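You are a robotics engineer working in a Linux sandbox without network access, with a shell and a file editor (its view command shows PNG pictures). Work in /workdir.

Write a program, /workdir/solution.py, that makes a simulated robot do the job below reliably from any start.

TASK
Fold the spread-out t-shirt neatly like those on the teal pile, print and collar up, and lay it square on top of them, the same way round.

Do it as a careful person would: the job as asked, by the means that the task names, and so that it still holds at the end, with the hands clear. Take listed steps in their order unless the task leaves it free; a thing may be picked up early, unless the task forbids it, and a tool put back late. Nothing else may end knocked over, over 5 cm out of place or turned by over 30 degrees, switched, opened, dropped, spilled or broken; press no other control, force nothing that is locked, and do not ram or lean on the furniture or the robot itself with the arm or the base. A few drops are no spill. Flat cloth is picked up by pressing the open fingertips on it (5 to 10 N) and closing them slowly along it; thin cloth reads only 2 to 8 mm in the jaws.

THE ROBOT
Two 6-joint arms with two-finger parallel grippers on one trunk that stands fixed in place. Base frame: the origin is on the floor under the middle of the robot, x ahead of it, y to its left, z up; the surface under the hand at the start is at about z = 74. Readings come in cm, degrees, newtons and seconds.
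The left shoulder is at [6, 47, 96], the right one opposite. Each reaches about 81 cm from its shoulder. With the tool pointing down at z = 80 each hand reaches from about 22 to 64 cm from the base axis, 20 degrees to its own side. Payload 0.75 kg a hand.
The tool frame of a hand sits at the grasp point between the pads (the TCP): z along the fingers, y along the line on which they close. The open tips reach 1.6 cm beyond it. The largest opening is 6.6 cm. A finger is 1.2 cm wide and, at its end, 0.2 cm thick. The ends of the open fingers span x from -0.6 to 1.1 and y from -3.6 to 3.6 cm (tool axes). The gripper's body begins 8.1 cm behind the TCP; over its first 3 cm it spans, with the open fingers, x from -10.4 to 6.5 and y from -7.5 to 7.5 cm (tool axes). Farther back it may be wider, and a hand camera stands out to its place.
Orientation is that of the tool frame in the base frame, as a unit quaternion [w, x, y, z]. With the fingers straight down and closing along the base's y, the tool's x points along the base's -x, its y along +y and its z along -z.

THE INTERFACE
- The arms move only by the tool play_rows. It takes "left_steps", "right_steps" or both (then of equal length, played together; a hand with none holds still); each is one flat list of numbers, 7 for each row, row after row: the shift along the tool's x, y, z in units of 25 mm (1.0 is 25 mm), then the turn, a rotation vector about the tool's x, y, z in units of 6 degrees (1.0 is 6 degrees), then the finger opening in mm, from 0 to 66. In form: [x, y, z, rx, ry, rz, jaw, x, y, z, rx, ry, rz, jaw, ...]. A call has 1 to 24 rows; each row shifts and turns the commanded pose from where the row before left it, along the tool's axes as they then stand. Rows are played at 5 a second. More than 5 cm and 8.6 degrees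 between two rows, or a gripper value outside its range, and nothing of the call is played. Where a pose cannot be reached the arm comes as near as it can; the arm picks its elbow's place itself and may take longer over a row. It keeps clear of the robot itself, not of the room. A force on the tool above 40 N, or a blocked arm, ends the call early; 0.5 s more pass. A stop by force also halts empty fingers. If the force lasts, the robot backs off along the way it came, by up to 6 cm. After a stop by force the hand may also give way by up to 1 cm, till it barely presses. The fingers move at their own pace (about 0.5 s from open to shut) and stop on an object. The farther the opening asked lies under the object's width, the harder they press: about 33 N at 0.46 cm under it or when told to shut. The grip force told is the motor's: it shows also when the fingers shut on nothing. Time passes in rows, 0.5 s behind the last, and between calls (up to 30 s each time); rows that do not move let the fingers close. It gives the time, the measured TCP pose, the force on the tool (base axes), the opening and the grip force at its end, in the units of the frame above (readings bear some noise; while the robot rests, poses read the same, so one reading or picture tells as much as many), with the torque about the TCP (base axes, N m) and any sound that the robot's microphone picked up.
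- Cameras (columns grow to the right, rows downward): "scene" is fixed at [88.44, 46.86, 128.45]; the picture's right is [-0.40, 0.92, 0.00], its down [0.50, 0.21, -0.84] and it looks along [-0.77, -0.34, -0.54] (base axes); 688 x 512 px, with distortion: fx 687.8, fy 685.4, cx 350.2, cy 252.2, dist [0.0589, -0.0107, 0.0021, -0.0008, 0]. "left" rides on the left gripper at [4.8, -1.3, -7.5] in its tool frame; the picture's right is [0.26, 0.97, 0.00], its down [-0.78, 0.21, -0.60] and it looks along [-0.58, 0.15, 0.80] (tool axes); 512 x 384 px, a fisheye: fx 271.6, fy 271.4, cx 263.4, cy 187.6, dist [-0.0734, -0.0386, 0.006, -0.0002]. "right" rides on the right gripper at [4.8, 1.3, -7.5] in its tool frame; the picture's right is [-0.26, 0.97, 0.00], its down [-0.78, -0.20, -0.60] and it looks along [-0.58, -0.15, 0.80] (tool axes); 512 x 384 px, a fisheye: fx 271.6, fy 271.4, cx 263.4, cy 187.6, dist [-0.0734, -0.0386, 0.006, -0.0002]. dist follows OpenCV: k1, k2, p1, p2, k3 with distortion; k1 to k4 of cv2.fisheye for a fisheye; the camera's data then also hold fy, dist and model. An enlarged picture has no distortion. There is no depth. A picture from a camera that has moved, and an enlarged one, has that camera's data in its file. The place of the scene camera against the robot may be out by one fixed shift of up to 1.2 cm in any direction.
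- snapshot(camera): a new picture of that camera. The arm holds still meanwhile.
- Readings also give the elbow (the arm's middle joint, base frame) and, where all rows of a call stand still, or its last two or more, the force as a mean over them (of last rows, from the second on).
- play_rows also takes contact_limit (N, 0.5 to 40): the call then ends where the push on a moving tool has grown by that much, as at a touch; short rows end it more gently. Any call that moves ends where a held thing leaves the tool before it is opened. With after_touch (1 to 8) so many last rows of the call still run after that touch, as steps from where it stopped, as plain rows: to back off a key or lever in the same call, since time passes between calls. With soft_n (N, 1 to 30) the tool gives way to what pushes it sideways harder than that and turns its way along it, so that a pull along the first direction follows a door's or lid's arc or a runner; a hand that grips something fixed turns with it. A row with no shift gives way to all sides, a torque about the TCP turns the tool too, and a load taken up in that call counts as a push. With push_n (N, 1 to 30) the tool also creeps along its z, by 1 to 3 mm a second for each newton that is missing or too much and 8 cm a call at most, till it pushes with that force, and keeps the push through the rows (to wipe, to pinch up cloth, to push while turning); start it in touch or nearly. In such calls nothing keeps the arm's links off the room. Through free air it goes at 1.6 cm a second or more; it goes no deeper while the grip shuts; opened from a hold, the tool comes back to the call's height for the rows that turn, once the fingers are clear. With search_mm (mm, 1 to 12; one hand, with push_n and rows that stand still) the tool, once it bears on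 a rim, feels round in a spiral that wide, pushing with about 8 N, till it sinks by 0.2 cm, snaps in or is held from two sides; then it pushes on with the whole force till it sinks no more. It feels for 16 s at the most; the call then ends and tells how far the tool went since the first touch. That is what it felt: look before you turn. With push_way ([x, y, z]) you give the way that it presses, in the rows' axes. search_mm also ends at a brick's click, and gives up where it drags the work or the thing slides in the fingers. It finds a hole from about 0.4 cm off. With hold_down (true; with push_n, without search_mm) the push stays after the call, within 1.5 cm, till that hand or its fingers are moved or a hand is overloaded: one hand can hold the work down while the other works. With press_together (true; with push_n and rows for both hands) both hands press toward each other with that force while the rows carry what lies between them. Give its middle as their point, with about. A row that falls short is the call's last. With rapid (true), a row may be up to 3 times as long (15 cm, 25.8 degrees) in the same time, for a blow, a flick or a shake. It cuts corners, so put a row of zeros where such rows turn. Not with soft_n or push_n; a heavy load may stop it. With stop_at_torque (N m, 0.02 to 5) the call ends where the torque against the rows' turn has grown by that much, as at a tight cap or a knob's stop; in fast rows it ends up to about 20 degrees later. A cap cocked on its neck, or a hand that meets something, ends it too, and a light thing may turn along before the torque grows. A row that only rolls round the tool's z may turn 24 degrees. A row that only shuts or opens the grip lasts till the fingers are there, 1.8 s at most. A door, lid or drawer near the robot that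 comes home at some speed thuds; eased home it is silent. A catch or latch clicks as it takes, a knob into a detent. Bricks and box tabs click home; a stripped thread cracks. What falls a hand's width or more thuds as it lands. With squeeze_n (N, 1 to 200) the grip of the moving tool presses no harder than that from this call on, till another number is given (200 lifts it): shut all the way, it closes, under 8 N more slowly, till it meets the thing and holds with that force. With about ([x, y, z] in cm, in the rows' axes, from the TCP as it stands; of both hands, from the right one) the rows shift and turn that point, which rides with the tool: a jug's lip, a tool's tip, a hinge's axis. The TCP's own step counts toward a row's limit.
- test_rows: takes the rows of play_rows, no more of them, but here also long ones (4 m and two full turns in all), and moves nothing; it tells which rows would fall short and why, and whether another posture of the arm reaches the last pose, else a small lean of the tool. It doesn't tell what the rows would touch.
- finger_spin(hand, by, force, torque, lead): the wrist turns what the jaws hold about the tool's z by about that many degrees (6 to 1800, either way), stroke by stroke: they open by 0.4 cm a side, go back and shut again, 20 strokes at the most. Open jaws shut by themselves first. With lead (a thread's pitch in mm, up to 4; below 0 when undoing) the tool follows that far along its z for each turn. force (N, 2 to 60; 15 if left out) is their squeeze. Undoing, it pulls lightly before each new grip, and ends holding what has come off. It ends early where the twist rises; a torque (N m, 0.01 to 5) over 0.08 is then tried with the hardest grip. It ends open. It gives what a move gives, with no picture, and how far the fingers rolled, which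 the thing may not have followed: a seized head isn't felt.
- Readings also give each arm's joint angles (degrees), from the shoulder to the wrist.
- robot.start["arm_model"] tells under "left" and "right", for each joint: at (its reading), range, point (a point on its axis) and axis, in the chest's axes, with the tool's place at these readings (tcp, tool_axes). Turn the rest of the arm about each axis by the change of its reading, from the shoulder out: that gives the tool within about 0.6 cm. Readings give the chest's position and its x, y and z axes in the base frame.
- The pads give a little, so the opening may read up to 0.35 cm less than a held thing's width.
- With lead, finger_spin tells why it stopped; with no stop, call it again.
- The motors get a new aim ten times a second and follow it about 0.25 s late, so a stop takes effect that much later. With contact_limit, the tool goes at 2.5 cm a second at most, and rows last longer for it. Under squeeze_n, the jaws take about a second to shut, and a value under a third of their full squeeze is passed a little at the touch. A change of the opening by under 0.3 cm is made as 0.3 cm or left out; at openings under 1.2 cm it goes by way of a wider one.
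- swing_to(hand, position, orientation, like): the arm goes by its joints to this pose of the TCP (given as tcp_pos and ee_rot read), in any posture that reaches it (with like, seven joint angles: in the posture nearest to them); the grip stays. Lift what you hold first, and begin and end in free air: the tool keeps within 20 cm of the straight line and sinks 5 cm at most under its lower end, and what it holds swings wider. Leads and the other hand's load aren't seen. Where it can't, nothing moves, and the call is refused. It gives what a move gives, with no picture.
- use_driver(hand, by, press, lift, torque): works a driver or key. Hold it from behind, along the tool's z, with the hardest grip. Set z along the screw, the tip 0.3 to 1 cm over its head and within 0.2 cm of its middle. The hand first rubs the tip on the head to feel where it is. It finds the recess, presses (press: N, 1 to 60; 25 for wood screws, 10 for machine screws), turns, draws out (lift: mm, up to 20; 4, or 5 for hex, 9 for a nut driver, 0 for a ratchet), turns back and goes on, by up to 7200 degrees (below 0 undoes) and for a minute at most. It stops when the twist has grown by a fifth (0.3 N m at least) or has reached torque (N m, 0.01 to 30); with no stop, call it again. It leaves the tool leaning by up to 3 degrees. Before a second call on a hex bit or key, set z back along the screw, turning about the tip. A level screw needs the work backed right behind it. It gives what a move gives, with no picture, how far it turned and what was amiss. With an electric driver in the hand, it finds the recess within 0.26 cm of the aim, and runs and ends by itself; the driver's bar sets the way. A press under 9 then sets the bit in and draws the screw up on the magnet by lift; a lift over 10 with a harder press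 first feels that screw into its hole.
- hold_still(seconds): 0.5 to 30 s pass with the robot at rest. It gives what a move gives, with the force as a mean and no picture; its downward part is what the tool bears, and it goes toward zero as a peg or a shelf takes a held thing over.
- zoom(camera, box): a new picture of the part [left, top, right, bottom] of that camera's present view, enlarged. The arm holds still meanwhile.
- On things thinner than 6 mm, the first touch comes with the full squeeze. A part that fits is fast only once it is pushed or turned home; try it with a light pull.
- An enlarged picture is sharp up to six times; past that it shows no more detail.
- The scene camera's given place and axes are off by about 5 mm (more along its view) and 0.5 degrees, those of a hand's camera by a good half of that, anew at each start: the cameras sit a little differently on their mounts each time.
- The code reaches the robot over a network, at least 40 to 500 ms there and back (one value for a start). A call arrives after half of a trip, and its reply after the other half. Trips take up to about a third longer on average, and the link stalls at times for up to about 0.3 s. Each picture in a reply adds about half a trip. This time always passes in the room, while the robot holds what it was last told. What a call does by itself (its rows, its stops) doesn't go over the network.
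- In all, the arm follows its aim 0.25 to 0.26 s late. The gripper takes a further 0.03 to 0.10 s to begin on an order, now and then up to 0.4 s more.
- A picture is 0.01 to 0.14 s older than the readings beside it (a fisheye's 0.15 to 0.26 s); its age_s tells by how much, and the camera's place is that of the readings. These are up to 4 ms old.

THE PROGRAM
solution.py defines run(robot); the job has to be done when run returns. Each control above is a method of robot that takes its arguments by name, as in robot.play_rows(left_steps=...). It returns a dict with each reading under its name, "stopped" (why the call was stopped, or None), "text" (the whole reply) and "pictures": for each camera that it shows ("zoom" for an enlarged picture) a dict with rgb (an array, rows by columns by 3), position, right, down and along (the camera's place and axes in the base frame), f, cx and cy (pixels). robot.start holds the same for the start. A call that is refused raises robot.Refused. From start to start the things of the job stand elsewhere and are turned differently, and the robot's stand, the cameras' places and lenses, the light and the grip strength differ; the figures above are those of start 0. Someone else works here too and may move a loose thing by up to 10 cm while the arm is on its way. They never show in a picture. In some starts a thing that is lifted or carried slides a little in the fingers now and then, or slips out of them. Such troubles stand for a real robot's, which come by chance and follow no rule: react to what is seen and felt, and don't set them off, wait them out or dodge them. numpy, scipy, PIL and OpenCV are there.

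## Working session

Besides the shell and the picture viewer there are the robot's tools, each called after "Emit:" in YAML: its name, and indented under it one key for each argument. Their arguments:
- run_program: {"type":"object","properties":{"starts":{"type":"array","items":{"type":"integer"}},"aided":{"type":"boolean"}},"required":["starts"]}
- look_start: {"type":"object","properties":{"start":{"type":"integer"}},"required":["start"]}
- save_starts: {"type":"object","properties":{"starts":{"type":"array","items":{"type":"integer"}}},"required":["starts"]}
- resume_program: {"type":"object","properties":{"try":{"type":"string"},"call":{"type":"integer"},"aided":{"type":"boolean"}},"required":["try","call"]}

Start 0 reads:
time_s: 0.0
left_tcp_pos: [43.12, 39.77, 107.1]
left_ee_rot: [-0.008, 0.001, 1.0, 0.002]
left_force: [0.7, 0.1, 0.5]
left_moment: [0.03, 0.04, 0.04]
left_opening: 6.61
left_grasp_force: 0.1
left_joint angles: [11.0, 4.2, 0.0, 82.7, 0.0, 94.0, 10.9]
left_elbow: [14.01, 45.41, 125.48]
right_tcp_pos: [28.77, 0.17, 94.43]
right_ee_rot: [-0.004, -0.002, 1.0, -0.008]
right_force: [-0.3, -0.1, -0.5]
right_moment: [-0.01, 0.04, -0.01]
right_opening: 6.61
right_grasp_force: 0.0
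right_joint angles: [64.2, 37.0, 0.0, 56.7, 0.0, 87.3, 63.9]
right_elbow: [15.91, -26.5, 116.41]
chest position: [-0.0, 0.01, 96.01]
chest axes: [[1.0, -0.0002, 0.0], [0.0002, 1.0, 0.0], [0.0, 0.0, 1.0]]
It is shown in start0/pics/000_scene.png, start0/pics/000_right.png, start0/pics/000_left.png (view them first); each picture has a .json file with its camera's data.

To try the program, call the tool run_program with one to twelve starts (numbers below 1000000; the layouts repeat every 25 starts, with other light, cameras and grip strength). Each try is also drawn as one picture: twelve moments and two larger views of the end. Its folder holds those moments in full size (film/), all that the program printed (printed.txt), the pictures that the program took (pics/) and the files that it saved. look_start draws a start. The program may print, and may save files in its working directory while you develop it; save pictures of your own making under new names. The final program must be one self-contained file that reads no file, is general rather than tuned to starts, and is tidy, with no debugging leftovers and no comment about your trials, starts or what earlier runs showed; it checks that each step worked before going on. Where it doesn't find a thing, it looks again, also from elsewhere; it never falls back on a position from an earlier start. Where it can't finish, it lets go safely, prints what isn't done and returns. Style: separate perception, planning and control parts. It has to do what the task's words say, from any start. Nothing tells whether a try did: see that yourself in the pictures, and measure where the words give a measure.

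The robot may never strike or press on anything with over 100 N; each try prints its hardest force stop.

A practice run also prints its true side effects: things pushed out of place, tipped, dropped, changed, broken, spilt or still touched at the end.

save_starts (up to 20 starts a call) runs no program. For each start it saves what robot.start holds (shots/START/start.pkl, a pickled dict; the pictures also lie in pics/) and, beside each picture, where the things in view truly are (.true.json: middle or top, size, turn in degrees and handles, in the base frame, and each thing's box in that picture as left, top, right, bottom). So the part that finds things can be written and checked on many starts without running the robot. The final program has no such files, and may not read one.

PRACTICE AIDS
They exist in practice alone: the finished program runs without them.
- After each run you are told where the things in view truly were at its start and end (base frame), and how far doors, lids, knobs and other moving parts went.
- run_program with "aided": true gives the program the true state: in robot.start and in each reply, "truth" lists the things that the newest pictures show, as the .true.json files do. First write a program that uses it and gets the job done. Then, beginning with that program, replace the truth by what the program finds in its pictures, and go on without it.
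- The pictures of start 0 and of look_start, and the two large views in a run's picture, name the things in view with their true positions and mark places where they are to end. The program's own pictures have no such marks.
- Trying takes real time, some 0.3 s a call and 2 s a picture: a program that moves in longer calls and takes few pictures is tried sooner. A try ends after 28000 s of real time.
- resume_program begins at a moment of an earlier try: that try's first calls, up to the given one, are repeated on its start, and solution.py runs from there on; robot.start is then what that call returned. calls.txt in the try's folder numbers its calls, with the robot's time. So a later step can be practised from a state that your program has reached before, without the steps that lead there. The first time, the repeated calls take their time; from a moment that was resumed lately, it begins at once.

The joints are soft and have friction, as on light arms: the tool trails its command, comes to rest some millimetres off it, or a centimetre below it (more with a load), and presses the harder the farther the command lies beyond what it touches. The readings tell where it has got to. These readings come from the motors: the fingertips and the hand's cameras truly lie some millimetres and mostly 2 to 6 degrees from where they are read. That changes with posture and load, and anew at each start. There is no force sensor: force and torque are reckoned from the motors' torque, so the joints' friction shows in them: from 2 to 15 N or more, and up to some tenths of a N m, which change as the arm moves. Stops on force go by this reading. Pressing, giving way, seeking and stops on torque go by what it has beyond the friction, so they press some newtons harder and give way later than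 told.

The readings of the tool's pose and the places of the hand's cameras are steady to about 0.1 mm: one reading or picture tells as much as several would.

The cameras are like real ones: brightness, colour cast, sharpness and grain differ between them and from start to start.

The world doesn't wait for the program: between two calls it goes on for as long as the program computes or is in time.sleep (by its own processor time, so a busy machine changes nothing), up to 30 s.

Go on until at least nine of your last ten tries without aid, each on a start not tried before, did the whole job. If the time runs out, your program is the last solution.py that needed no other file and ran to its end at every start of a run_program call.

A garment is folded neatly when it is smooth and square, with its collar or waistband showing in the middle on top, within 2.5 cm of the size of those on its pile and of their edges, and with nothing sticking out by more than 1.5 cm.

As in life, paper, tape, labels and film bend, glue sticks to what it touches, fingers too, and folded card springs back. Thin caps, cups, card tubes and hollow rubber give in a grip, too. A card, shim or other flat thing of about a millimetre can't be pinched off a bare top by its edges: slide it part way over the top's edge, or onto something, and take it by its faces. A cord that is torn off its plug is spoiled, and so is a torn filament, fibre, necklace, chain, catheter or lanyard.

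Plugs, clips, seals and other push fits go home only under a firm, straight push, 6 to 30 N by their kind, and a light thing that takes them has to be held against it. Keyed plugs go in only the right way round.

```bash
cd /workdir; ls -laR . | head -50; cat start0/pics/*.json; nproc; python3 -c "import cv2, scipy, numpy; print(cv2.__version__, scipy.__version__, numpy.__version__)"; python3 --version; pip list 2>/dev/null
```

```text
.:
total 16
drwxr-xr-x  4 agent agent 4096 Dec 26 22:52 .
drwxr-xr-x 22 root  root  4096 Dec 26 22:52 ..
drwxr-xr-x  2 agent agent 4096 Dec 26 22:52 pics
drwxr-xr-x  3 agent agent 4096 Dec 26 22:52 start0

./pics:
total 8
drwxr-xr-x 2 agent agent 4096 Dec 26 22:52 .
drwxr-xr-x 4 agent agent 4096 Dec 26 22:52 ..

./start0:
total 12
drwxr-xr-x 3 agent agent 4096 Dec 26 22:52 .
drwxr-xr-x 4 agent agent 4096 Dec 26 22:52 ..
drwxr-xr-x 2 agent agent 4096 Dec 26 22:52 pics

./start0/pics:
total 984
drwxr-xr-x 2 agent agent   4096 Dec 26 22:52 .
drwxr-xr-x 3 agent agent   4096 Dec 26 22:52 ..
-rw-r--r-- 1 agent agent    270 Jan  1  1970 000_left.json
-rw-r--r-- 1 agent agent 221737 Jan  1  1970 000_left.png
-rw-r--r-- 1 agent agent    274 Jan  1  1970 000_right.json
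-rw-r--r-- 1 agent agent 295772 Jan  1  1970 000_right.png
-rw-r--r-- 1 agent agent    274 Jan  1  1970 000_scene.json
-rw-r--r-- 1 agent agent 460711 Jan  1  1970 000_scene.png
{"position": [38.44, 38.45, 114.61], "right": [-0.2544, 0.967, 0.008], "down": [0.785, 0.2017, 0.5857], "along": [0.5648, 0.1553, -0.8105], "f": 271.6, "cx": 263.4, "cy": 187.6, "fy": 271.4, "dist": [-0.0734, -0.0386, 0.006, -0.0002], "model": "fisheye", "age_s": 0.202}{"position": [23.98, 1.55, 101.85], "right": [0.2525, 0.9675, -0.0174], "down": [0.7813, -0.1933, 0.5935], "along": [0.5708, -0.1635, -0.8047], "f": 271.6, "cx": 263.4, "cy": 187.6, "fy": 271.4, "dist": [-0.0734, -0.0386, 0.006, -0.0002], "model": "fisheye", "age_s": 0.198}{"position": [88.44, 46.86, 128.45], "right": [-0.3982, 0.9173, 0.0], "down": [0.4952, 0.215, -0.8418], "along": [-0.7722, -0.3352, -0.5398], "f": 687.8, "cx": 350.2, "cy": 252.2, "fy": 685.4, "dist": [0.0589, -0.0107, 0.0021, -0.0008, 0], "model": "radial", "age_s": 0.109}2
4.12.0 1.16.1 2.3.5
Python 3.13.15
```

View /workdir/start0/pics/000_scene.png

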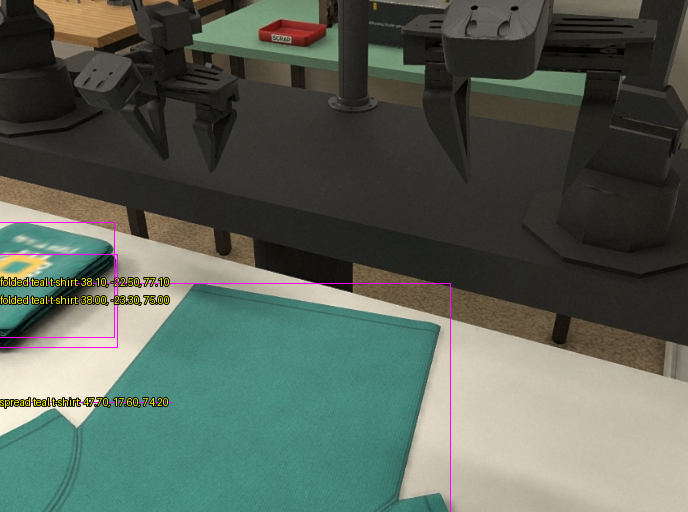

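View /workdir/start0/pics/000_right.png

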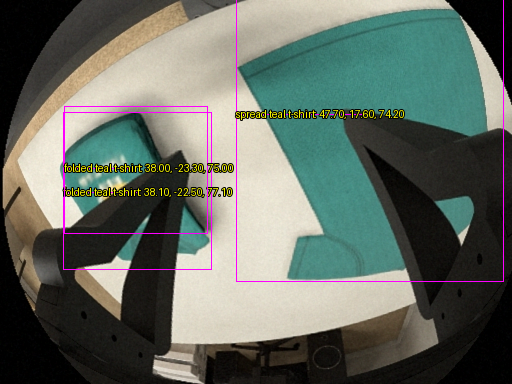

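View /workdir/start0/pics/000_left.png

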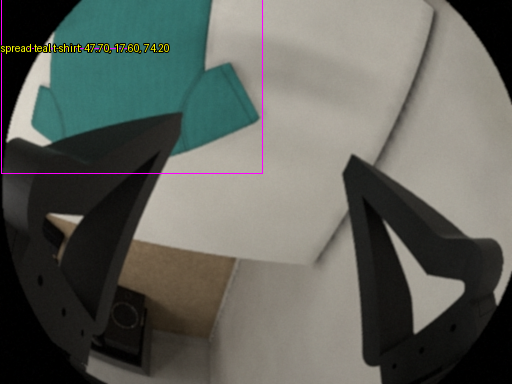

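Emit:
save_starts:
  starts: [0,1,2,3,4,5,6,7,8,9,10,11]

```text
shots/0: start.pkl, pics/000_scene.true.json, pics/000_right.true.json, pics/000_left.true.json
shots/1: start.pkl, pics/000_scene.true.json, pics/000_right.true.json, pics/000_left.true.json
shots/2: start.pkl, pics/000_scene.true.json, pics/000_right.true.json, pics/000_left.true.json
shots/3: start.pkl, pics/000_scene.true.json, pics/000_right.true.json, pics/000_left.true.json
shots/4: start.pkl, pics/000_scene.true.json, pics/000_right.true.json, pics/000_left.true.json
shots/5: start.pkl, pics/000_scene.true.json, pics/000_right.true.json, pics/000_left.true.json
shots/6: start.pkl, pics/000_scene.true.json, pics/000_right.true.json, pics/000_left.true.json
shots/7: start.pkl, pics/000_scene.true.json, pics/000_right.true.json, pics/000_left.true.json
shots/8: start.pkl, pics/000_scene.true.json, pics/000_right.true.json, pics/000_left.true.json
shots/9: start.pkl, pics/000_scene.true.json, pics/000_right.true.json, pics/000_left.true.json
shots/10: start.pkl, pics/000_scene.true.json, pics/000_right.true.json, pics/000_left.true.json
shots/11: start.pkl, pics/000_scene.true.json, pics/000_right.true.json, pics/000_left.true.json
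```

Emit:
look_start:
  start: 1

```text
time_s: 0.0
left_tcp_pos: [39.2, 31.51, 103.62]
left_ee_rot: [-0.006, 0.001, 1.0, 0.004]
left_force: [0.6, -0.2, -0.6]
left_moment: [0.0, 0.0, -0.03]
left_opening: 6.6
left_grasp_force: 0.0
left_joint angles: [25.0, 2.0, 0.0, 92.2, -0.1, 86.6, 24.9]
left_elbow: [12.3, 44.0, 125.79]
right_tcp_pos: [34.35, -7.63, 101.91]
right_ee_rot: [-0.005, -0.003, 1.0, -0.007]
right_force: [0.3, 0.4, 0.5]
right_moment: [-0.05, 0.02, -0.01]
right_opening: 6.6
right_grasp_force: 0.0
right_joint angles: [54.2, 27.0, 0.0, 59.5, 0.1, 94.5, 53.9]
right_elbow: [17.09, -31.7, 119.99]
chest position: [0.0, 0.01, 96.0]
chest axes: [[1.0, 0.0, 0.0], [0.0, 1.0, 0.0], [0.0, 0.0, 1.0]]
pictures: runs/002_start1/pics/000_scene.png, runs/002_start1/pics/000_right.png, runs/002_start1/pics/000_left.png
```

```bash
cd /workdir; ls shots/0 shots/0/pics; cat shots/0/pics/*.true.json; python3 -c "
import pickle
d=pickle.load(open('shots/0/start.pkl','rb'))
for k,v in d.items():
    if k=='pictures':
        for c,p in v.items(): print(c,{a:(b if a!='rgb' else b.shape) for a,b in p.items()})
    else: print(k,repr(v))
"
python3 - <<'E'
import json,glob
for s in range(12):
    seen={}
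    for f in glob.glob(f'/workdir/shots/{s}/pics/*.true.json'):
        for t in json.load(open(f)) if isinstance(json.load(open(f)),list) else json.load(open(f))['things']:
            t={k:v for k,v in t.items() if k!='box'}
            seen[json.dumps(t)]=1
    print(s)
    for k in seen: print('  ',k)
E
```

```text
shots/0:
pics
start.pkl

shots/0/pics:
000_left.json
000_left.png
000_left.true.json
000_right.json
000_right.png
000_right.true.json
000_scene.json
000_scene.png
000_scene.true.json
{"time_s": 0.0, "things": [{"name": "spread teal t-shirt", "centre": [47.7, 17.6, 74.2], "corners": [[62.8, -5.7, 74.3], [55.3, 44.2, 74.3], [22.4, 30.6, 74.2], [27.3, -2.3, 74.2]], "top_z": 74.9, "own_corners": [[27.3, -2.3, 74.2], [22.4, 30.6, 74.2], [55.3, 44.2, 74.3], [62.8, -5.7, 74.3]], "lies_open": 1.0, "neck": [67.8, 20.6, 74.2], "box": [1, -75, 262, 173]}, {"name": "folded teal t-shirt", "centre": [38.1, -22.5, 77.1], "size": [18.9, 22.9, 2.1], "yaw": -89.0, "tilt": 0, "foot_top_z": [76.1, 78.2]}, {"name": "folded teal t-shirt", "centre": [38.0, -23.3, 75.0], "size": [18.9, 22.9, 2.1], "yaw": -91.0, "tilt": 0, "foot_top_z": [73.8, 76.2]}]}{"time_s": 0.0, "things": [{"name": "spread teal t-shirt", "centre": [47.7, 17.6, 74.2], "corners": [[62.8, -5.7, 74.3], [55.3, 44.2, 74.3], [22.4, 30.6, 74.2], [27.3, -2.3, 74.2]], "top_z": 74.9, "own_corners": [[27.3, -2.3, 74.2], [22.4, 30.6, 74.2], [55.3, 44.2, 74.3], [62.8, -5.7, 74.3]], "lies_open": 1.0, "neck": [67.8, 20.6, 74.2], "box": [236, -48, 503, 281]}, {"name": "folded teal t-shirt", "centre": [38.1, -22.5, 77.1], "size": [18.9, 22.9, 2.1], "yaw": -89.0, "tilt": 0, "foot_top_z": [76.1, 78.2], "box": [63, 112, 211, 269]}, {"name": "folded teal t-shirt", "centre": [38.0, -23.3, 75.0], "size": [18.9, 22.9, 2.1], "yaw": -91.0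, "tilt": 0, "foot_top_z": [73.8, 76.2], "box": [64, 106, 207, 233]}]}{"time_s": 0.0, "things": [{"name": "spread teal t-shirt", "centre": [47.7, 17.6, 74.2], "corners": [[62.8, -5.7, 74.3], [55.3, 44.2, 74.3], [22.4, 30.6, 74.2], [27.3, -2.3, 74.2]], "top_z": 74.9, "own_corners": [[27.3, -2.3, 74.2], [22.4, 30.6, 74.2], [55.3, 44.2, 74.3], [62.8, -5.7, 74.3]], "lies_open": 1.0, "neck": [67.8, 20.6, 74.2], "box": [-10, 283, 450, 519]}, {"name": "folded teal t-shirt", "centre": [38.1, -22.5, 77.1], "size": [18.9, 22.9, 2.1], "yaw": -89.0, "tilt": 0, "foot_top_z": [76.1, 78.2], "box": [-7, 222, 114, 337]}, {"name": "folded teal t-shirt", "centre": [38.0, -23.3, 75.0], "size": [18.9, 22.9, 2.1], "yaw": -91.0, "tilt": 0, "foot_top_z": [73.8, 76.2], "box": [-7, 254, 117, 347]}]}stopped None
text 'time_s: 0.0\nleft_tcp_pos: [43.12, 39.77, 107.1]\nleft_ee_rot: [-0.008, 0.001, 1.0, 0.002]\nleft_force: [0.7, 0.1, 0.5]\nleft_moment: [0.03, 0.04, 0.04]\nleft_opening: 6.61\nleft_grasp_force: 0.1\nleft_joint angles: [11.0, 4.2, 0.0, 82.7, 0.0, 94.0, 10.9]\nleft_elbow: [14.01, 45.41, 125.48]\nright_tcp_pos: [28.77, 0.17, 94.43]\nright_ee_rot: [-0.004, -0.002, 1.0, -0.008]\nright_force: [-0.3, -0.1, -0.5]\nright_moment: [-0.01, 0.04, -0.01]\nright_opening: 6.61\nright_grasp_force: 0.0\nright_joint angles: [64.2, 37.0, 0.0, 56.7, 0.0, 87.3, 63.9]\nright_elbow: [15.91, -26.5, 116.41]\nchest position: [-0.0, 0.01, 96.01]\nchest axes: [[1.0, -0.0002, 0.0], [0.0002, 1.0, 0.0], [0.0, 0.0, 1.0]]'
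time_s 0.0
left_tcp_pos [43.12, 39.77, 107.1]
left_ee_rot [-0.008, 0.001, 1.0, 0.002]
left_force [0.7, 0.1, 0.5]
left_moment [0.03, 0.04, 0.04]
left_opening 6.61
left_grasp_force 0.1
left_joint angles [11.0, 4.2, 0.0, 82.7, 0.0, 94.0, 10.9]
left_elbow [14.01, 45.41, 125.48]
right_tcp_pos [28.77, 0.17, 94.43]
right_ee_rot [-0.004, -0.002, 1.0, -0.008]
right_force [-0.3, -0.1, -0.5]
right_moment [-0.01, 0.04, -0.01]
right_opening 6.61
right_grasp_force 0.0
right_joint angles [64.2, 37.0, 0.0, 56.7, 0.0, 87.3, 63.9]
right_elbow [15.91, -26.5, 116.41]
chest position [-0.0, 0.01, 96.01]
chest axes [[1.0, -0.0002, 0.0], [0.0002, 1.0, 0.0], [0.0, 0.0, 1.0]]
scene {'position': array([ 88.44,  46.86, 128.45]), 'right': array([-0.3982,  0.9173,  0.    ]), 'down': array([ 0.4952,  0.215 , -0.8418]), 'along': array([-0.7722, -0.3352, -0.5398]), 'f': 687.8, 'cx': 350.2, 'cy': 252.2, 'fy': 685.4, 'dist': array([ 0.0589, -0.0107,  0.0021, -0.0008,  0.    ]), 'model': 'radial', 'age_s': 0.109, 'rgb': (512, 688, 3)}
right {'position': array([ 23.98,   1.55, 101.85]), 'right': array([ 0.2525,  0.9675, -0.0174]), 'down': array([ 0.7813, -0.1933,  0.5935]), 'along': array([ 0.5708, -0.1635, -0.8047]), 'f': 271.6, 'cx': 263.4, 'cy': 187.6, 'fy': 271.4, 'dist': array([-0.0734, -0.0386,  0.006 , -0.0002]), 'model': 'fisheye', 'age_s': 0.198, 'rgb': (384, 512, 3)}
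left {'position': array([ 38.44,  38.45, 114.61]), 'right': array([-0.2544,  0.967 ,  0.008 ]), 'down': array([0.785 , 0.2017, 0.5857]), 'along': array([ 0.5648,  0.1553, -0.8105]), 'f': 271.6, 'cx': 263.4, 'cy': 187.6, 'fy': 271.4, 'dist': array([-0.0734, -0.0386,  0.006 , -0.0002]), 'model': 'fisheye', 'age_s': 0.202, 'rgb': (384, 512, 3)}
arm_model {'left': {'at': [11.03, 4.24, 0.0, 82.73, -0.05, 93.96, 10.93], 'range': [[-175.0, 175.0], [-104.0, 70.0], [0.0, 0.0], [2.0, 178.0], [-175.0, 175.0], [-105.0, 126.0], [-175.0, 175.0]], 'point': [[6.0, 47.0, -4.8], [6.0, 47.0, 0.0], [6.0, 47.0, 0.0], [14.01, 45.44, 29.48], [33.61, 41.62, 30.54], [43.41, 39.71, 31.06], [43.25, 39.75, 20.59]], 'axis': [[0.0, 0.0, -1.0], [0.1912, 0.9815, 0.0], [0.0, 0.0, 0.0], [0.1912, 0.9815, 0.0], [-0.9802, 0.191, -0.0529], [0.1912, 0.9816, 0.0009], [0.0158, -0.0039, 0.9999]], 'slides': [False, False, False, False, False, False, False], 'tcp': [43.1, 39.79, 11.09], 'tool_axes': [[-0.9999, 0.0007, 0.015], [0.0008, 1.0, 0.0039], [-0.015, 0.0039, -0.9999]]}, 'right': {'at': [64.23, 37.03, 0.0, 56.71, 0.04, 87.29, 63.94], 'range': [[-175.0, 175.0], [-104.0, 70.0], [0.0, 0.0], [2.0, 178.0], [-175.0, 175.0], [-105.0, 126.0], [-175.0, 175.0]], 'point': [[6.0, -47.0, -4.81], [6.0, -47.0, 0.0], [6.0, -47.0, 0.0], [15.92, -26.45, 20.36], [24.6, -8.48, 19.06], [28.94, 0.51, 18.4], [28.85, 0.34, 7.93]], 'axis': [[0.0, 0.0, 1.0], [-0.9005, 0.4348, 0.0], [0.0, 0.0, 0.0], [-0.9005, 0.4348, 0.0], [0.4339, 0.8986, -0.0653], [-0.9005, 0.4349, 0.0007], [-0.0085, -0.016, -0.9998]], 'slides': [False, False, False, False, False, False, False], 'tcp': [28.78, 0.19, -1.57], 'tool_axes': [[-1.0, -0.0042, 0.0077], [-0.0043, 0.9999, -0.0159], [-0.0077, -0.016, -0.9998]]}}
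0
   {"name": "spread teal t-shirt", "centre": [47.7, 17.6, 74.2], "corners": [[62.8, -5.7, 74.3], [55.3, 44.2, 74.3], [22.4, 30.6, 74.2], [27.3, -2.3, 74.2]], "top_z": 74.9, "own_corners": [[27.3, -2.3, 74.2], [22.4, 30.6, 74.2], [55.3, 44.2, 74.3], [62.8, -5.7, 74.3]], "lies_open": 1.0, "neck": [67.8, 20.6, 74.2]}
   {"name": "folded teal t-shirt", "centre": [38.1, -22.5, 77.1], "size": [18.9, 22.9, 2.1], "yaw": -89.0, "tilt": 0, "foot_top_z": [76.1, 78.2]}
   {"name": "folded teal t-shirt", "centre": [38.0, -23.3, 75.0], "size": [18.9, 22.9, 2.1], "yaw": -91.0, "tilt": 0, "foot_top_z": [73.8, 76.2]}
1
   {"name": "spread teal t-shirt", "centre": [44.8, 14.3, 74.2], "corners": [[57.0, -10.6, 74.3], [55.6, 39.8, 74.3], [21.2, 30.4, 74.2], [22.1, -2.9, 74.2]], "top_z": 74.8, "own_corners": [[22.1, -2.9, 74.2], [21.2, 30.4, 74.2], [55.6, 39.8, 74.3], [57.0, -10.6, 74.3]], "lies_open": 1.0, "neck": [65.1, 14.8, 74.2]}
   {"name": "folded teal t-shirt", "centre": [33.1, -27.5, 77.1], "size": [18.9, 22.9, 2.1], "yaw": -89.0, "tilt": 0, "foot_top_z": [76.1, 78.2]}
   {"name": "folded teal t-shirt", "centre": [33.0, -28.3, 75.0], "size": [18.9, 22.9, 2.1], "yaw": -91.0, "tilt": 0, "foot_top_z": [73.8, 76.2]}
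2
   {"name": "spread teal t-shirt", "centre": [49.1, 15.5, 74.2], "corners": [[65.1, -7.1, 74.3], [55.7, 42.4, 74.3], [23.2, 27.5, 74.2], [29.5, -5.2, 74.2]], "top_z": 74.8, "own_corners": [[29.5, -5.2, 74.2], [23.2, 27.5, 74.2], [55.7, 42.4, 74.3], [65.1, -7.1, 74.3]], "lies_open": 1.0, "neck": [69.0, 19.3, 74.2]}
   {"name": "folded teal t-shirt", "centre": [33.1, -27.5, 77.1], "size": [18.9, 22.9, 2.1], "yaw": -89.0, "tilt": 0, "foot_top_z": [76.1, 78.2]}
   {"name": "folded teal t-shirt", "centre": [33.0, -28.3, 75.0], "size": [18.9, 22.9, 2.1], "yaw": -91.0, "tilt": 0, "foot_top_z": [73.8, 76.2]}
3
   {"name": "spread teal t-shirt", "centre": [41.2, 14.2, 74.2], "corners": [[52.5, -11.1, 74.3], [52.9, 39.3, 74.3], [18.2, 31.0, 74.2], [17.9, -2.3, 74.2]], "top_z": 74.9, "own_corners": [[17.9, -2.3, 74.2], [18.2, 31.0, 74.2], [52.9, 39.3, 74.3], [52.5, -11.1, 74.3]], "lies_open": 1.0, "neck": [61.5, 14.1, 74.2]}
   {"name": "folded teal t-shirt", "centre": [33.1, -27.5, 77.1], "size": [18.9, 22.9, 2.1], "yaw": -89.0, "tilt": 0, "foot_top_z": [76.1, 78.2]}
   {"name": "folded teal t-shirt", "centre": [33.0, -28.3, 75.0], "size": [18.9, 22.9, 2.1], "yaw": -91.0, "tilt": 0, "foot_top_z": [73.8, 76.2]}
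4
   {"name": "spread teal t-shirt", "centre": [49.2, 20.3, 74.2], "corners": [[65.0, -2.5, 74.3], [56.0, 47.2, 74.3], [23.5, 32.6, 74.2], [29.4, -0.2, 74.2]], "top_z": 74.8, "own_corners": [[29.4, -0.2, 74.2], [23.5, 32.6, 74.2], [56.0, 47.2, 74.3], [65.0, -2.5, 74.3]], "lies_open": 1.0, "neck": [69.2, 23.9, 74.2]}
   {"name": "folded teal t-shirt", "centre": [38.1, -22.5, 77.1], "size": [18.9, 22.9, 2.1], "yaw": -89.0, "tilt": 0, "foot_top_z": [76.1, 78.2]}
   {"name": "folded teal t-shirt", "centre": [38.0, -23.3, 75.0], "size": [18.9, 22.9, 2.1], "yaw": -91.0, "tilt": 0, "foot_top_z": [73.8, 76.2]}
5
   {"name": "spread teal t-shirt", "centre": [44.2, 15.2, 74.2], "corners": [[57.2, 39.6, 74.3], [22.1, 33.2, 74.2], [20.1, 0.0, 74.2], [54.1, -10.7, 74.3]], "top_z": 74.8, "own_corners": [[20.1, 0.0, 74.2], [22.1, 33.2, 74.2], [57.2, 39.6, 74.3], [54.1, -10.7, 74.3]], "lies_open": 1.0, "neck": [64.5, 13.9, 74.2]}
   {"name": "folded teal t-shirt", "centre": [33.1, -27.5, 77.1], "size": [18.9, 22.9, 2.1], "yaw": -89.0, "tilt": 0, "foot_top_z": [76.1, 78.2]}
   {"name": "folded teal t-shirt", "centre": [33.0, -28.3, 75.0], "size": [18.9, 22.9, 2.1], "yaw": -91.0, "tilt": 0, "foot_top_z": [73.8, 76.2]}
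6
   {"name": "spread teal t-shirt", "centre": [49.4, 21.9, 74.2], "corners": [[63.8, 45.7, 74.3], [28.4, 41.2, 74.2], [24.5, 8.1, 74.2], [57.8, -4.5, 74.3]], "top_z": 74.8, "own_corners": [[24.5, 8.1, 74.2], [28.4, 41.2, 74.2], [63.8, 45.7, 74.3], [57.8, -4.5, 74.3]], "lies_open": 1.0, "neck": [69.5, 19.6, 74.2]}
   {"name": "folded teal t-shirt", "centre": [38.1, -22.5, 77.1], "size": [18.9, 22.9, 2.1], "yaw": -89.0, "tilt": 0, "foot_top_z": [76.1, 78.2]}
   {"name": "folded teal t-shirt", "centre": [38.0, -23.3, 75.0], "size": [18.9, 22.9, 2.1], "yaw": -91.0, "tilt": 0, "foot_top_z": [73.8, 76.2]}
7
   {"name": "spread teal t-shirt", "centre": [42.5, 13.4, 74.2], "corners": [[53.4, -12.1, 74.3], [54.6, 38.3, 74.3], [19.8, 30.6, 74.2], [19.0, -2.7, 74.2]], "top_z": 74.8, "own_corners": [[19.0, -2.7, 74.2], [19.8, 30.6, 74.2], [54.6, 38.3, 74.3], [53.4, -12.1, 74.3]], "lies_open": 1.0, "neck": [62.8, 12.9, 74.2]}
   {"name": "folded teal t-shirt", "centre": [33.1, -27.5, 77.1], "size": [18.9, 22.9, 2.1], "yaw": -89.0, "tilt": 0, "foot_top_z": [76.1, 78.2]}
   {"name": "folded teal t-shirt", "centre": [33.0, -28.3, 75.0], "size": [18.9, 22.9, 2.1], "yaw": -91.0, "tilt": 0, "foot_top_z": [73.8, 76.2]}
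8
   {"name": "spread teal t-shirt", "centre": [45.2, 12.0, 74.2], "corners": [[56.3, -13.4, 74.3], [57.0, 37.1, 74.3], [22.3, 29.0, 74.2], [21.8, -4.3, 74.2]], "top_z": 74.9, "own_corners": [[21.8, -4.3, 74.2], [22.3, 29.0, 74.2], [57.0, 37.1, 74.3], [56.3, -13.4, 74.3]], "lies_open": 1.0, "neck": [65.5, 11.7, 74.2]}
   {"name": "folded teal t-shirt", "centre": [33.1, -27.5, 77.1], "size": [18.9, 22.9, 2.1], "yaw": -89.0, "tilt": 0, "foot_top_z": [76.1, 78.2]}
   {"name": "folded teal t-shirt", "centre": [33.0, -28.3, 75.0], "size": [18.9, 22.9, 2.1], "yaw": -91.0, "tilt": 0, "foot_top_z": [73.8, 76.2]}
9
   {"name": "spread teal t-shirt", "centre": [49.1, 20.3, 74.2], "corners": [[63.6, -3.3, 74.3], [57.4, 46.7, 74.3], [24.1, 33.9, 74.2], [28.2, 0.9, 74.2]], "top_z": 74.8, "own_corners": [[28.2, 0.9, 74.2], [24.1, 33.9, 74.2], [57.4, 46.7, 74.3], [63.6, -3.3, 74.3]], "lies_open": 1.0, "neck": [69.2, 22.8, 74.2]}
   {"name": "folded teal t-shirt", "centre": [38.1, -22.5, 77.1], "size": [18.9, 22.9, 2.1], "yaw": -89.0, "tilt": 0, "foot_top_z": [76.1, 78.2]}
   {"name": "folded teal t-shirt", "centre": [38.0, -23.3, 75.0], "size": [18.9, 22.9, 2.1], "yaw": -91.0, "tilt": 0, "foot_top_z": [73.8, 76.2]}
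10
   {"name": "spread teal t-shirt", "centre": [43.5, 16.8, 74.2], "corners": [[57.3, 40.9, 74.3], [22.0, 35.6, 74.2], [18.9, 2.4, 74.2], [52.6, -9.4, 74.3]], "top_z": 74.8, "own_corners": [[18.9, 2.4, 74.2], [22.0, 35.6, 74.2], [57.3, 40.9, 74.3], [52.6, -9.4, 74.3]], "lies_open": 1.0, "neck": [63.7, 14.9, 74.2]}
   {"name": "folded teal t-shirt", "centre": [33.1, -27.5, 77.1], "size": [18.9, 22.9, 2.1], "yaw": -89.0, "tilt": 0, "foot_top_z": [76.1, 78.2]}
   {"name": "folded teal t-shirt", "centre": [33.0, -28.3, 75.0], "size": [18.9, 22.9, 2.1], "yaw": -91.0, "tilt": 0, "foot_top_z": [73.8, 76.2]}
11
   {"name": "spread teal t-shirt", "centre": [43.7, 13.2, 74.2], "corners": [[56.4, -11.4, 74.3], [53.9, 39.0, 74.3], [19.7, 28.7, 74.2], [21.4, -4.6, 74.2]], "top_z": 74.9, "own_corners": [[21.4, -4.6, 74.2], [19.7, 28.7, 74.2], [53.9, 39.0, 74.3], [56.4, -11.4, 74.3]], "lies_open": 1.0, "neck": [64.0, 14.3, 74.2]}
   {"name": "folded teal t-shirt", "centre": [33.1, -27.5, 77.1], "size": [18.9, 22.9, 2.1], "yaw": -89.0, "tilt": 0, "foot_top_z": [76.1, 78.2]}
   {"name": "folded teal t-shirt", "centre": [33.0, -28.3, 75.0], "size": [18.9, 22.9, 2.1], "yaw": -91.0, "tilt": 0, "foot_top_z": [73.8, 76.2]}
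```

```bash
cd /workdir; python3 - <<'E'
import pickle,numpy as np,cv2
for g in range(3):
    rows=[]
    for s in range(g*4,g*4+4):
        d=pickle.load(open(f'shots/{s}/start.pkl','rb'))
        ims=[cv2.resize(d['pictures'][c]['rgb'],(512,384)) for c in ('scene','left','right')]
        rows.append(np.hstack(ims))
    cv2.imwrite(f'pics/starts{g}.png',np.vstack(rows)[:,:,::-1])
E
```

```text
(no output)
```

View /workdir/pics/starts0.png

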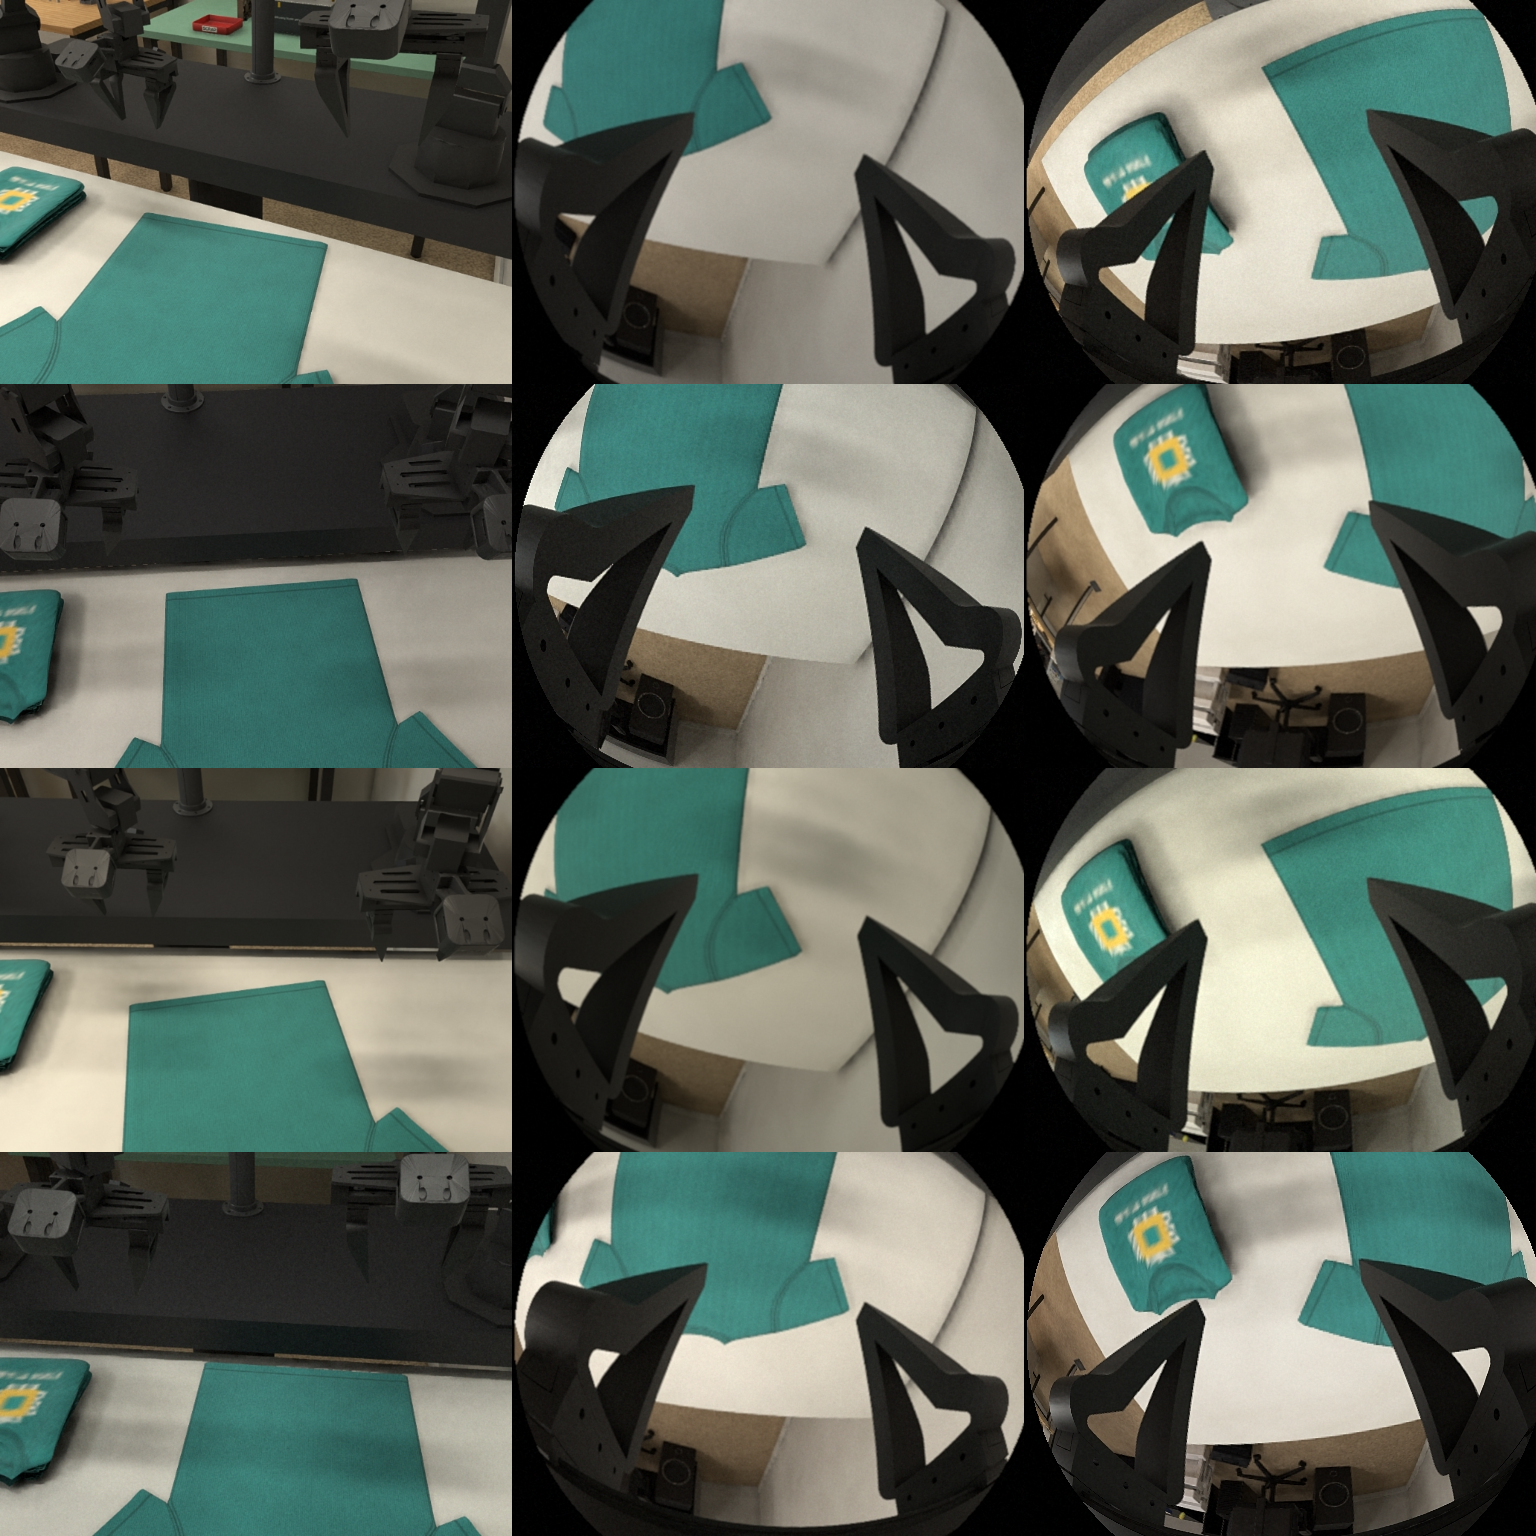

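View /workdir/pics/starts1.png

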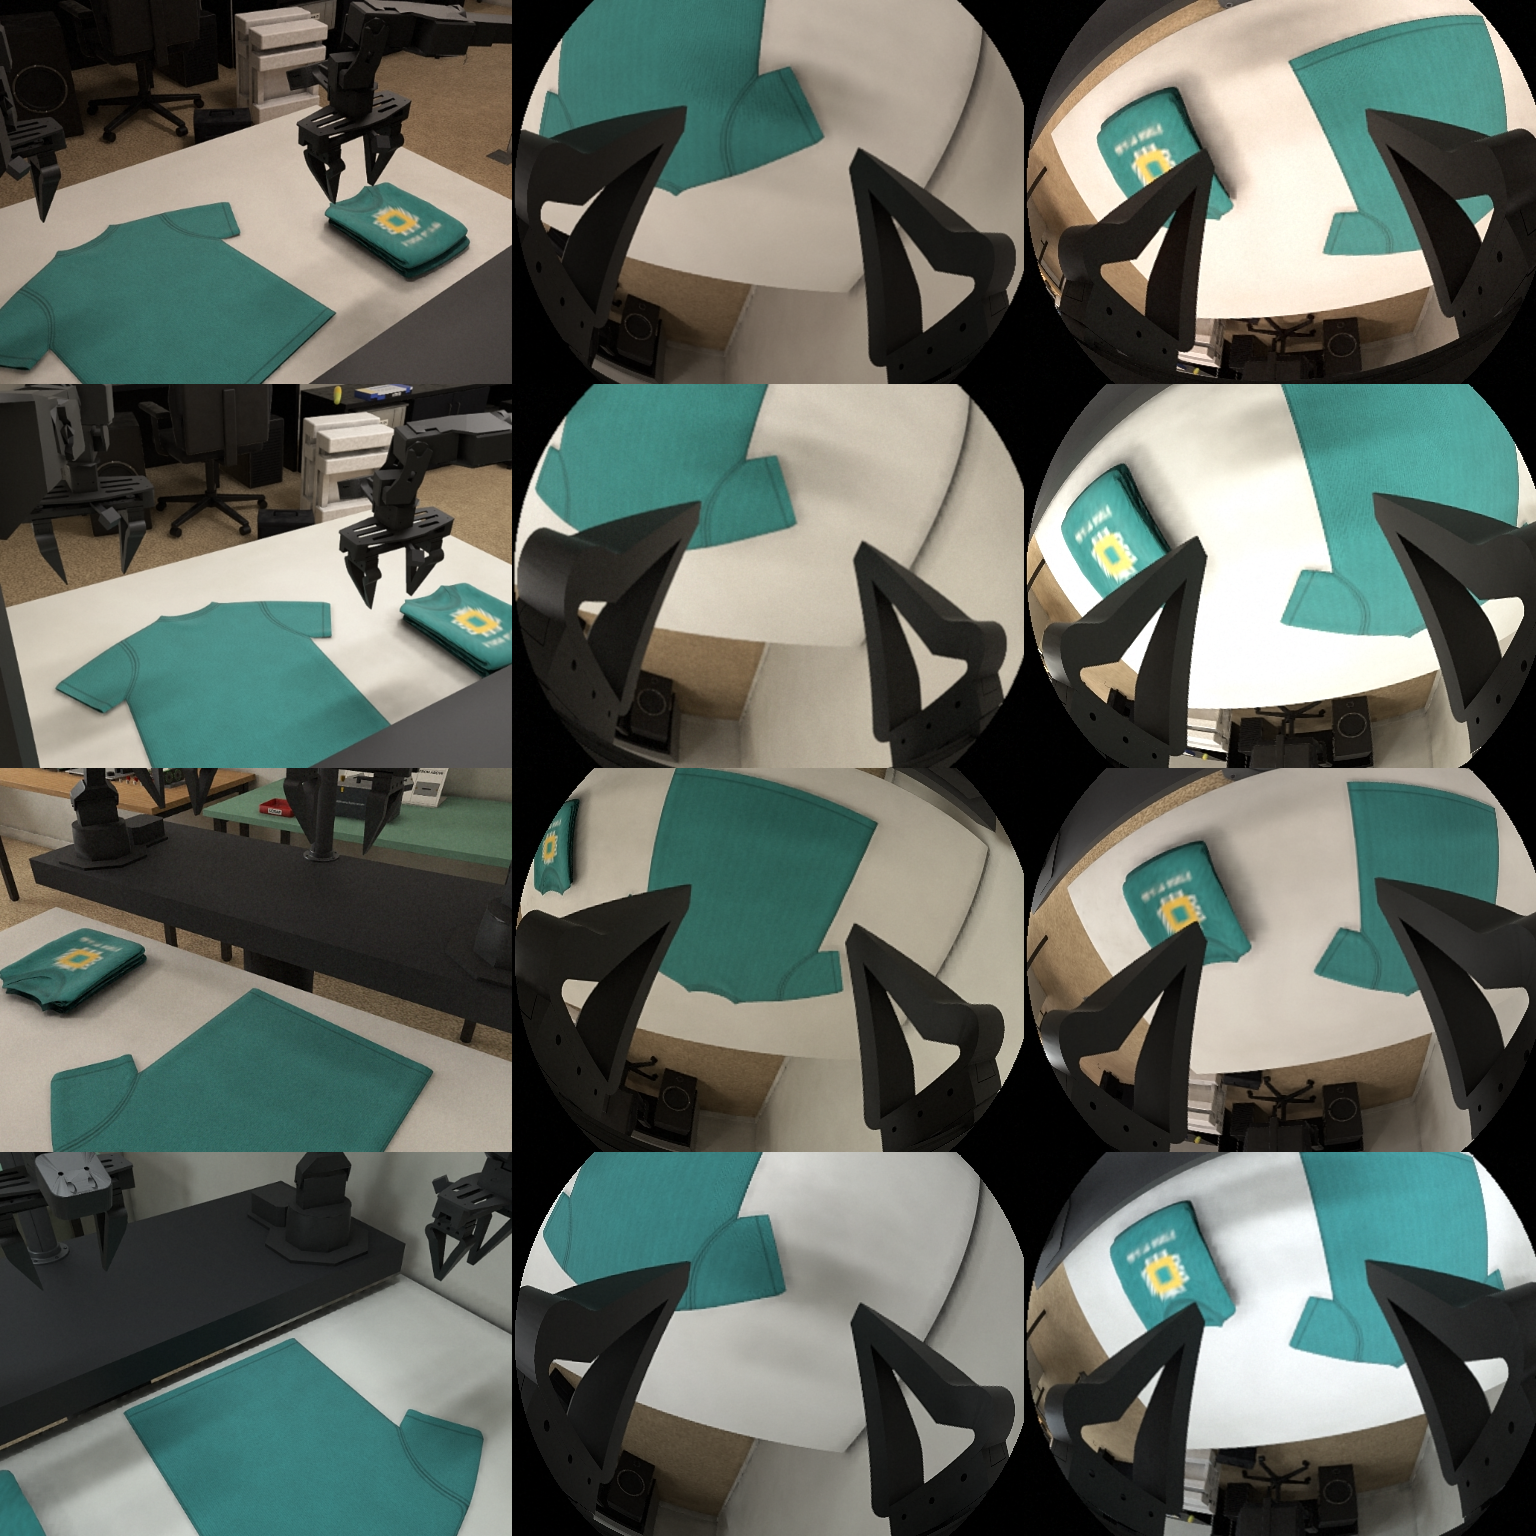

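```bash
mkdir -p /workdir/dev && cd /workdir/dev && cat > cam.py <<'E'
import numpy as np, cv2
from scipy.spatial.transform import Rotation as Rot
class Cam:
    def __init__(s,p):
        s.rgb=p.get('rgb'); s.pos=np.array(p['position'],float)
        M=np.array([p['right'],p['down'],p['along']],float).T
        u,_,vt=np.linalg.svd(M); s.R=u@vt
        s.f=np.array([p['f'],p.get('fy',p['f'])]); s.c=np.array([p['cx'],p['cy']])
        s.model=p.get('model'); s.d=np.array(p.get('dist',[0]*5),float)
    def project(s,P):
        q=(np.asarray(P,float)-s.pos)@s.R
        if s.model=='fisheye':
            r=np.hypot(q[...,0],q[...,1]); th=np.arctan2(r,q[...,2]); t2=th*th
            k=s.d; td=th*(1+t2*(k[0]+t2*(k[1]+t2*(k[2]+t2*k[3]))))
            xy=q[...,:2]*(td/np.maximum(r,1e-9))[...,None]
            xy=np.where((th<1.3)[...,None],xy,1e3)
        else:
            x=q[...,0]/np.maximum(q[...,2],1e-3); y=q[...,1]/np.maximum(q[...,2],1e-3)
            k1,k2,p1,p2,k3=s.d; r2=x*x+y*y; g=1+r2*(k1+r2*(k2+r2*k3))
            xy=np.stack([x*g+2*p1*x*y+p2*(r2+2*x*x),y*g+p1*(r2+2*y*y)+2*p2*x*y],-1)
            xy=np.where((r2<1.0)[...,None],xy,1e3)
        return xy*s.f+s.c
    def ortho(s,z=74.2,x0=5,x1=90,y0=-60,y1=70,res=.2):
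        xs=np.arange(x1,x0,-res); ys=np.arange(y1,y0,-res)
        X,Y=np.meshgrid(xs,ys,indexing='ij')
        uv=s.project(np.stack([X,Y,np.full_like(X,z)],-1)).astype(np.float32)
        return cv2.remap(s.rgb,uv[...,0],uv[...,1],cv2.INTER_LINEAR)
E
python3 - <<'E'
import pickle,json,numpy as np,cv2
from cam import *
rows=[]
for s in (0,3,4,6):
    d=pickle.load(open(f'../shots/{s}/start.pkl','rb'))
    t=json.load(open(f'../shots/{s}/pics/000_scene.true.json'))['things'][0]
    ims=[]
    for c in ('scene','left','right'):
        im=Cam(d['pictures'][c]).ortho(res=.25).copy()
        for p in t['own_corners']+[t['neck']]:
            cv2.circle(im,(int((70-p[1])/.25),int((90-p[0])/.25)),3,(255,0,0),-1)
        ims.append(im)
    rows.append(np.hstack(ims))
cv2.imwrite('../pics/ortho.png',np.vstack(rows)[:,:,::-1])
for s in range(12):
    d=pickle.load(open(f'../shots/{s}/start.pkl','rb'))
    print(s,d['pictures']['scene']['position'],d['pictures']['scene']['along'],d['pictures']['scene']['f'],d['pictures']['left']['f'],d['pictures']['left']['dist'],d['left_tcp_pos'],d['right_tcp_pos'])
E
```

```text
0 [ 88.44  46.86 128.45] [-0.7722 -0.3352 -0.5398] 687.8 271.6 [-0.0734 -0.0386  0.006  -0.0002] [43.12, 39.77, 107.1] [28.77, 0.17, 94.43]
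1 [ 74.04   9.19 144.58] [-0.6216  0.0452 -0.782 ] 687.8 271.6 [-0.0734 -0.0386  0.006  -0.0002] [39.2, 31.51, 103.62] [34.35, -7.63, 101.91]
2 [ 81.9   19.35 137.11] [-0.7128 -0.0204 -0.7011] 656.1 271.6 [-0.0734 -0.0386  0.006  -0.0002] [39.74, 34.86, 97.12] [28.72, -1.64, 94.5]
3 [ 80.22  11.74 133.17] [-0.7567 -0.0658 -0.6504] 687.8 271.6 [-0.0734 -0.0386  0.006  -0.0002] [34.85, 23.09, 104.69] [34.2, -8.31, 101.01]
4 [ -8.29  43.82 133.86] [ 0.6655 -0.5013 -0.553 ] 687.8 271.6 [-0.0734 -0.0386  0.006  -0.0002] [47.06, 37.35, 98.68] [28.83, 0.53, 98.68]
5 [-13.74  43.25 132.82] [ 0.7379 -0.428  -0.5219] 687.8 271.6 [-0.0734 -0.0386  0.006  -0.0002] [44.33, 33.45, 100.47] [28.76, -1.64, 94.46]
6 [ 83.88  45.72 124.84] [-0.7239 -0.4427 -0.5292] 629.0 271.6 [-0.0734 -0.0386  0.006  -0.0002] [33.08, 25.59, 107.52] [28.79, -2.35, 107.0]
7 [ 78.28 -17.25 133.52] [-0.6393  0.4532 -0.6212] 687.8 271.6 [-0.0734 -0.0386  0.006  -0.0002] [45.85, 35.15, 100.51] [28.06, -6.63, 105.82]
8 [  0.41  38.35 144.39] [ 0.5652 -0.4313 -0.7032] 687.8 271.6 [-0.0734 -0.0386  0.006  -0.0002] [35.77, 30.12, 106.11] [28.75, -1.48, 99.95]
9 [122.45  18.06 143.46] [-0.8439 -0.0358 -0.5353] 687.8 271.6 [-0.0734 -0.0386  0.006  -0.0002] [36.77, 27.82, 100.13] [28.82, -0.1, 99.74]
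10 [107.4   45.87 146.6 ] [-0.7504 -0.3419 -0.5656] 687.8 271.6 [-0.0734 -0.0386  0.006  -0.0002] [36.21, 27.12, 105.37] [35.08, -3.37, 96.74]
11 [107.53  51.95 140.  ] [-0.7586 -0.4155 -0.502 ] 687.8 271.6 [-0.0734 -0.0386  0.006  -0.0002] [35.16, 22.47, 101.0] [28.78, -2.48, 106.96]
```

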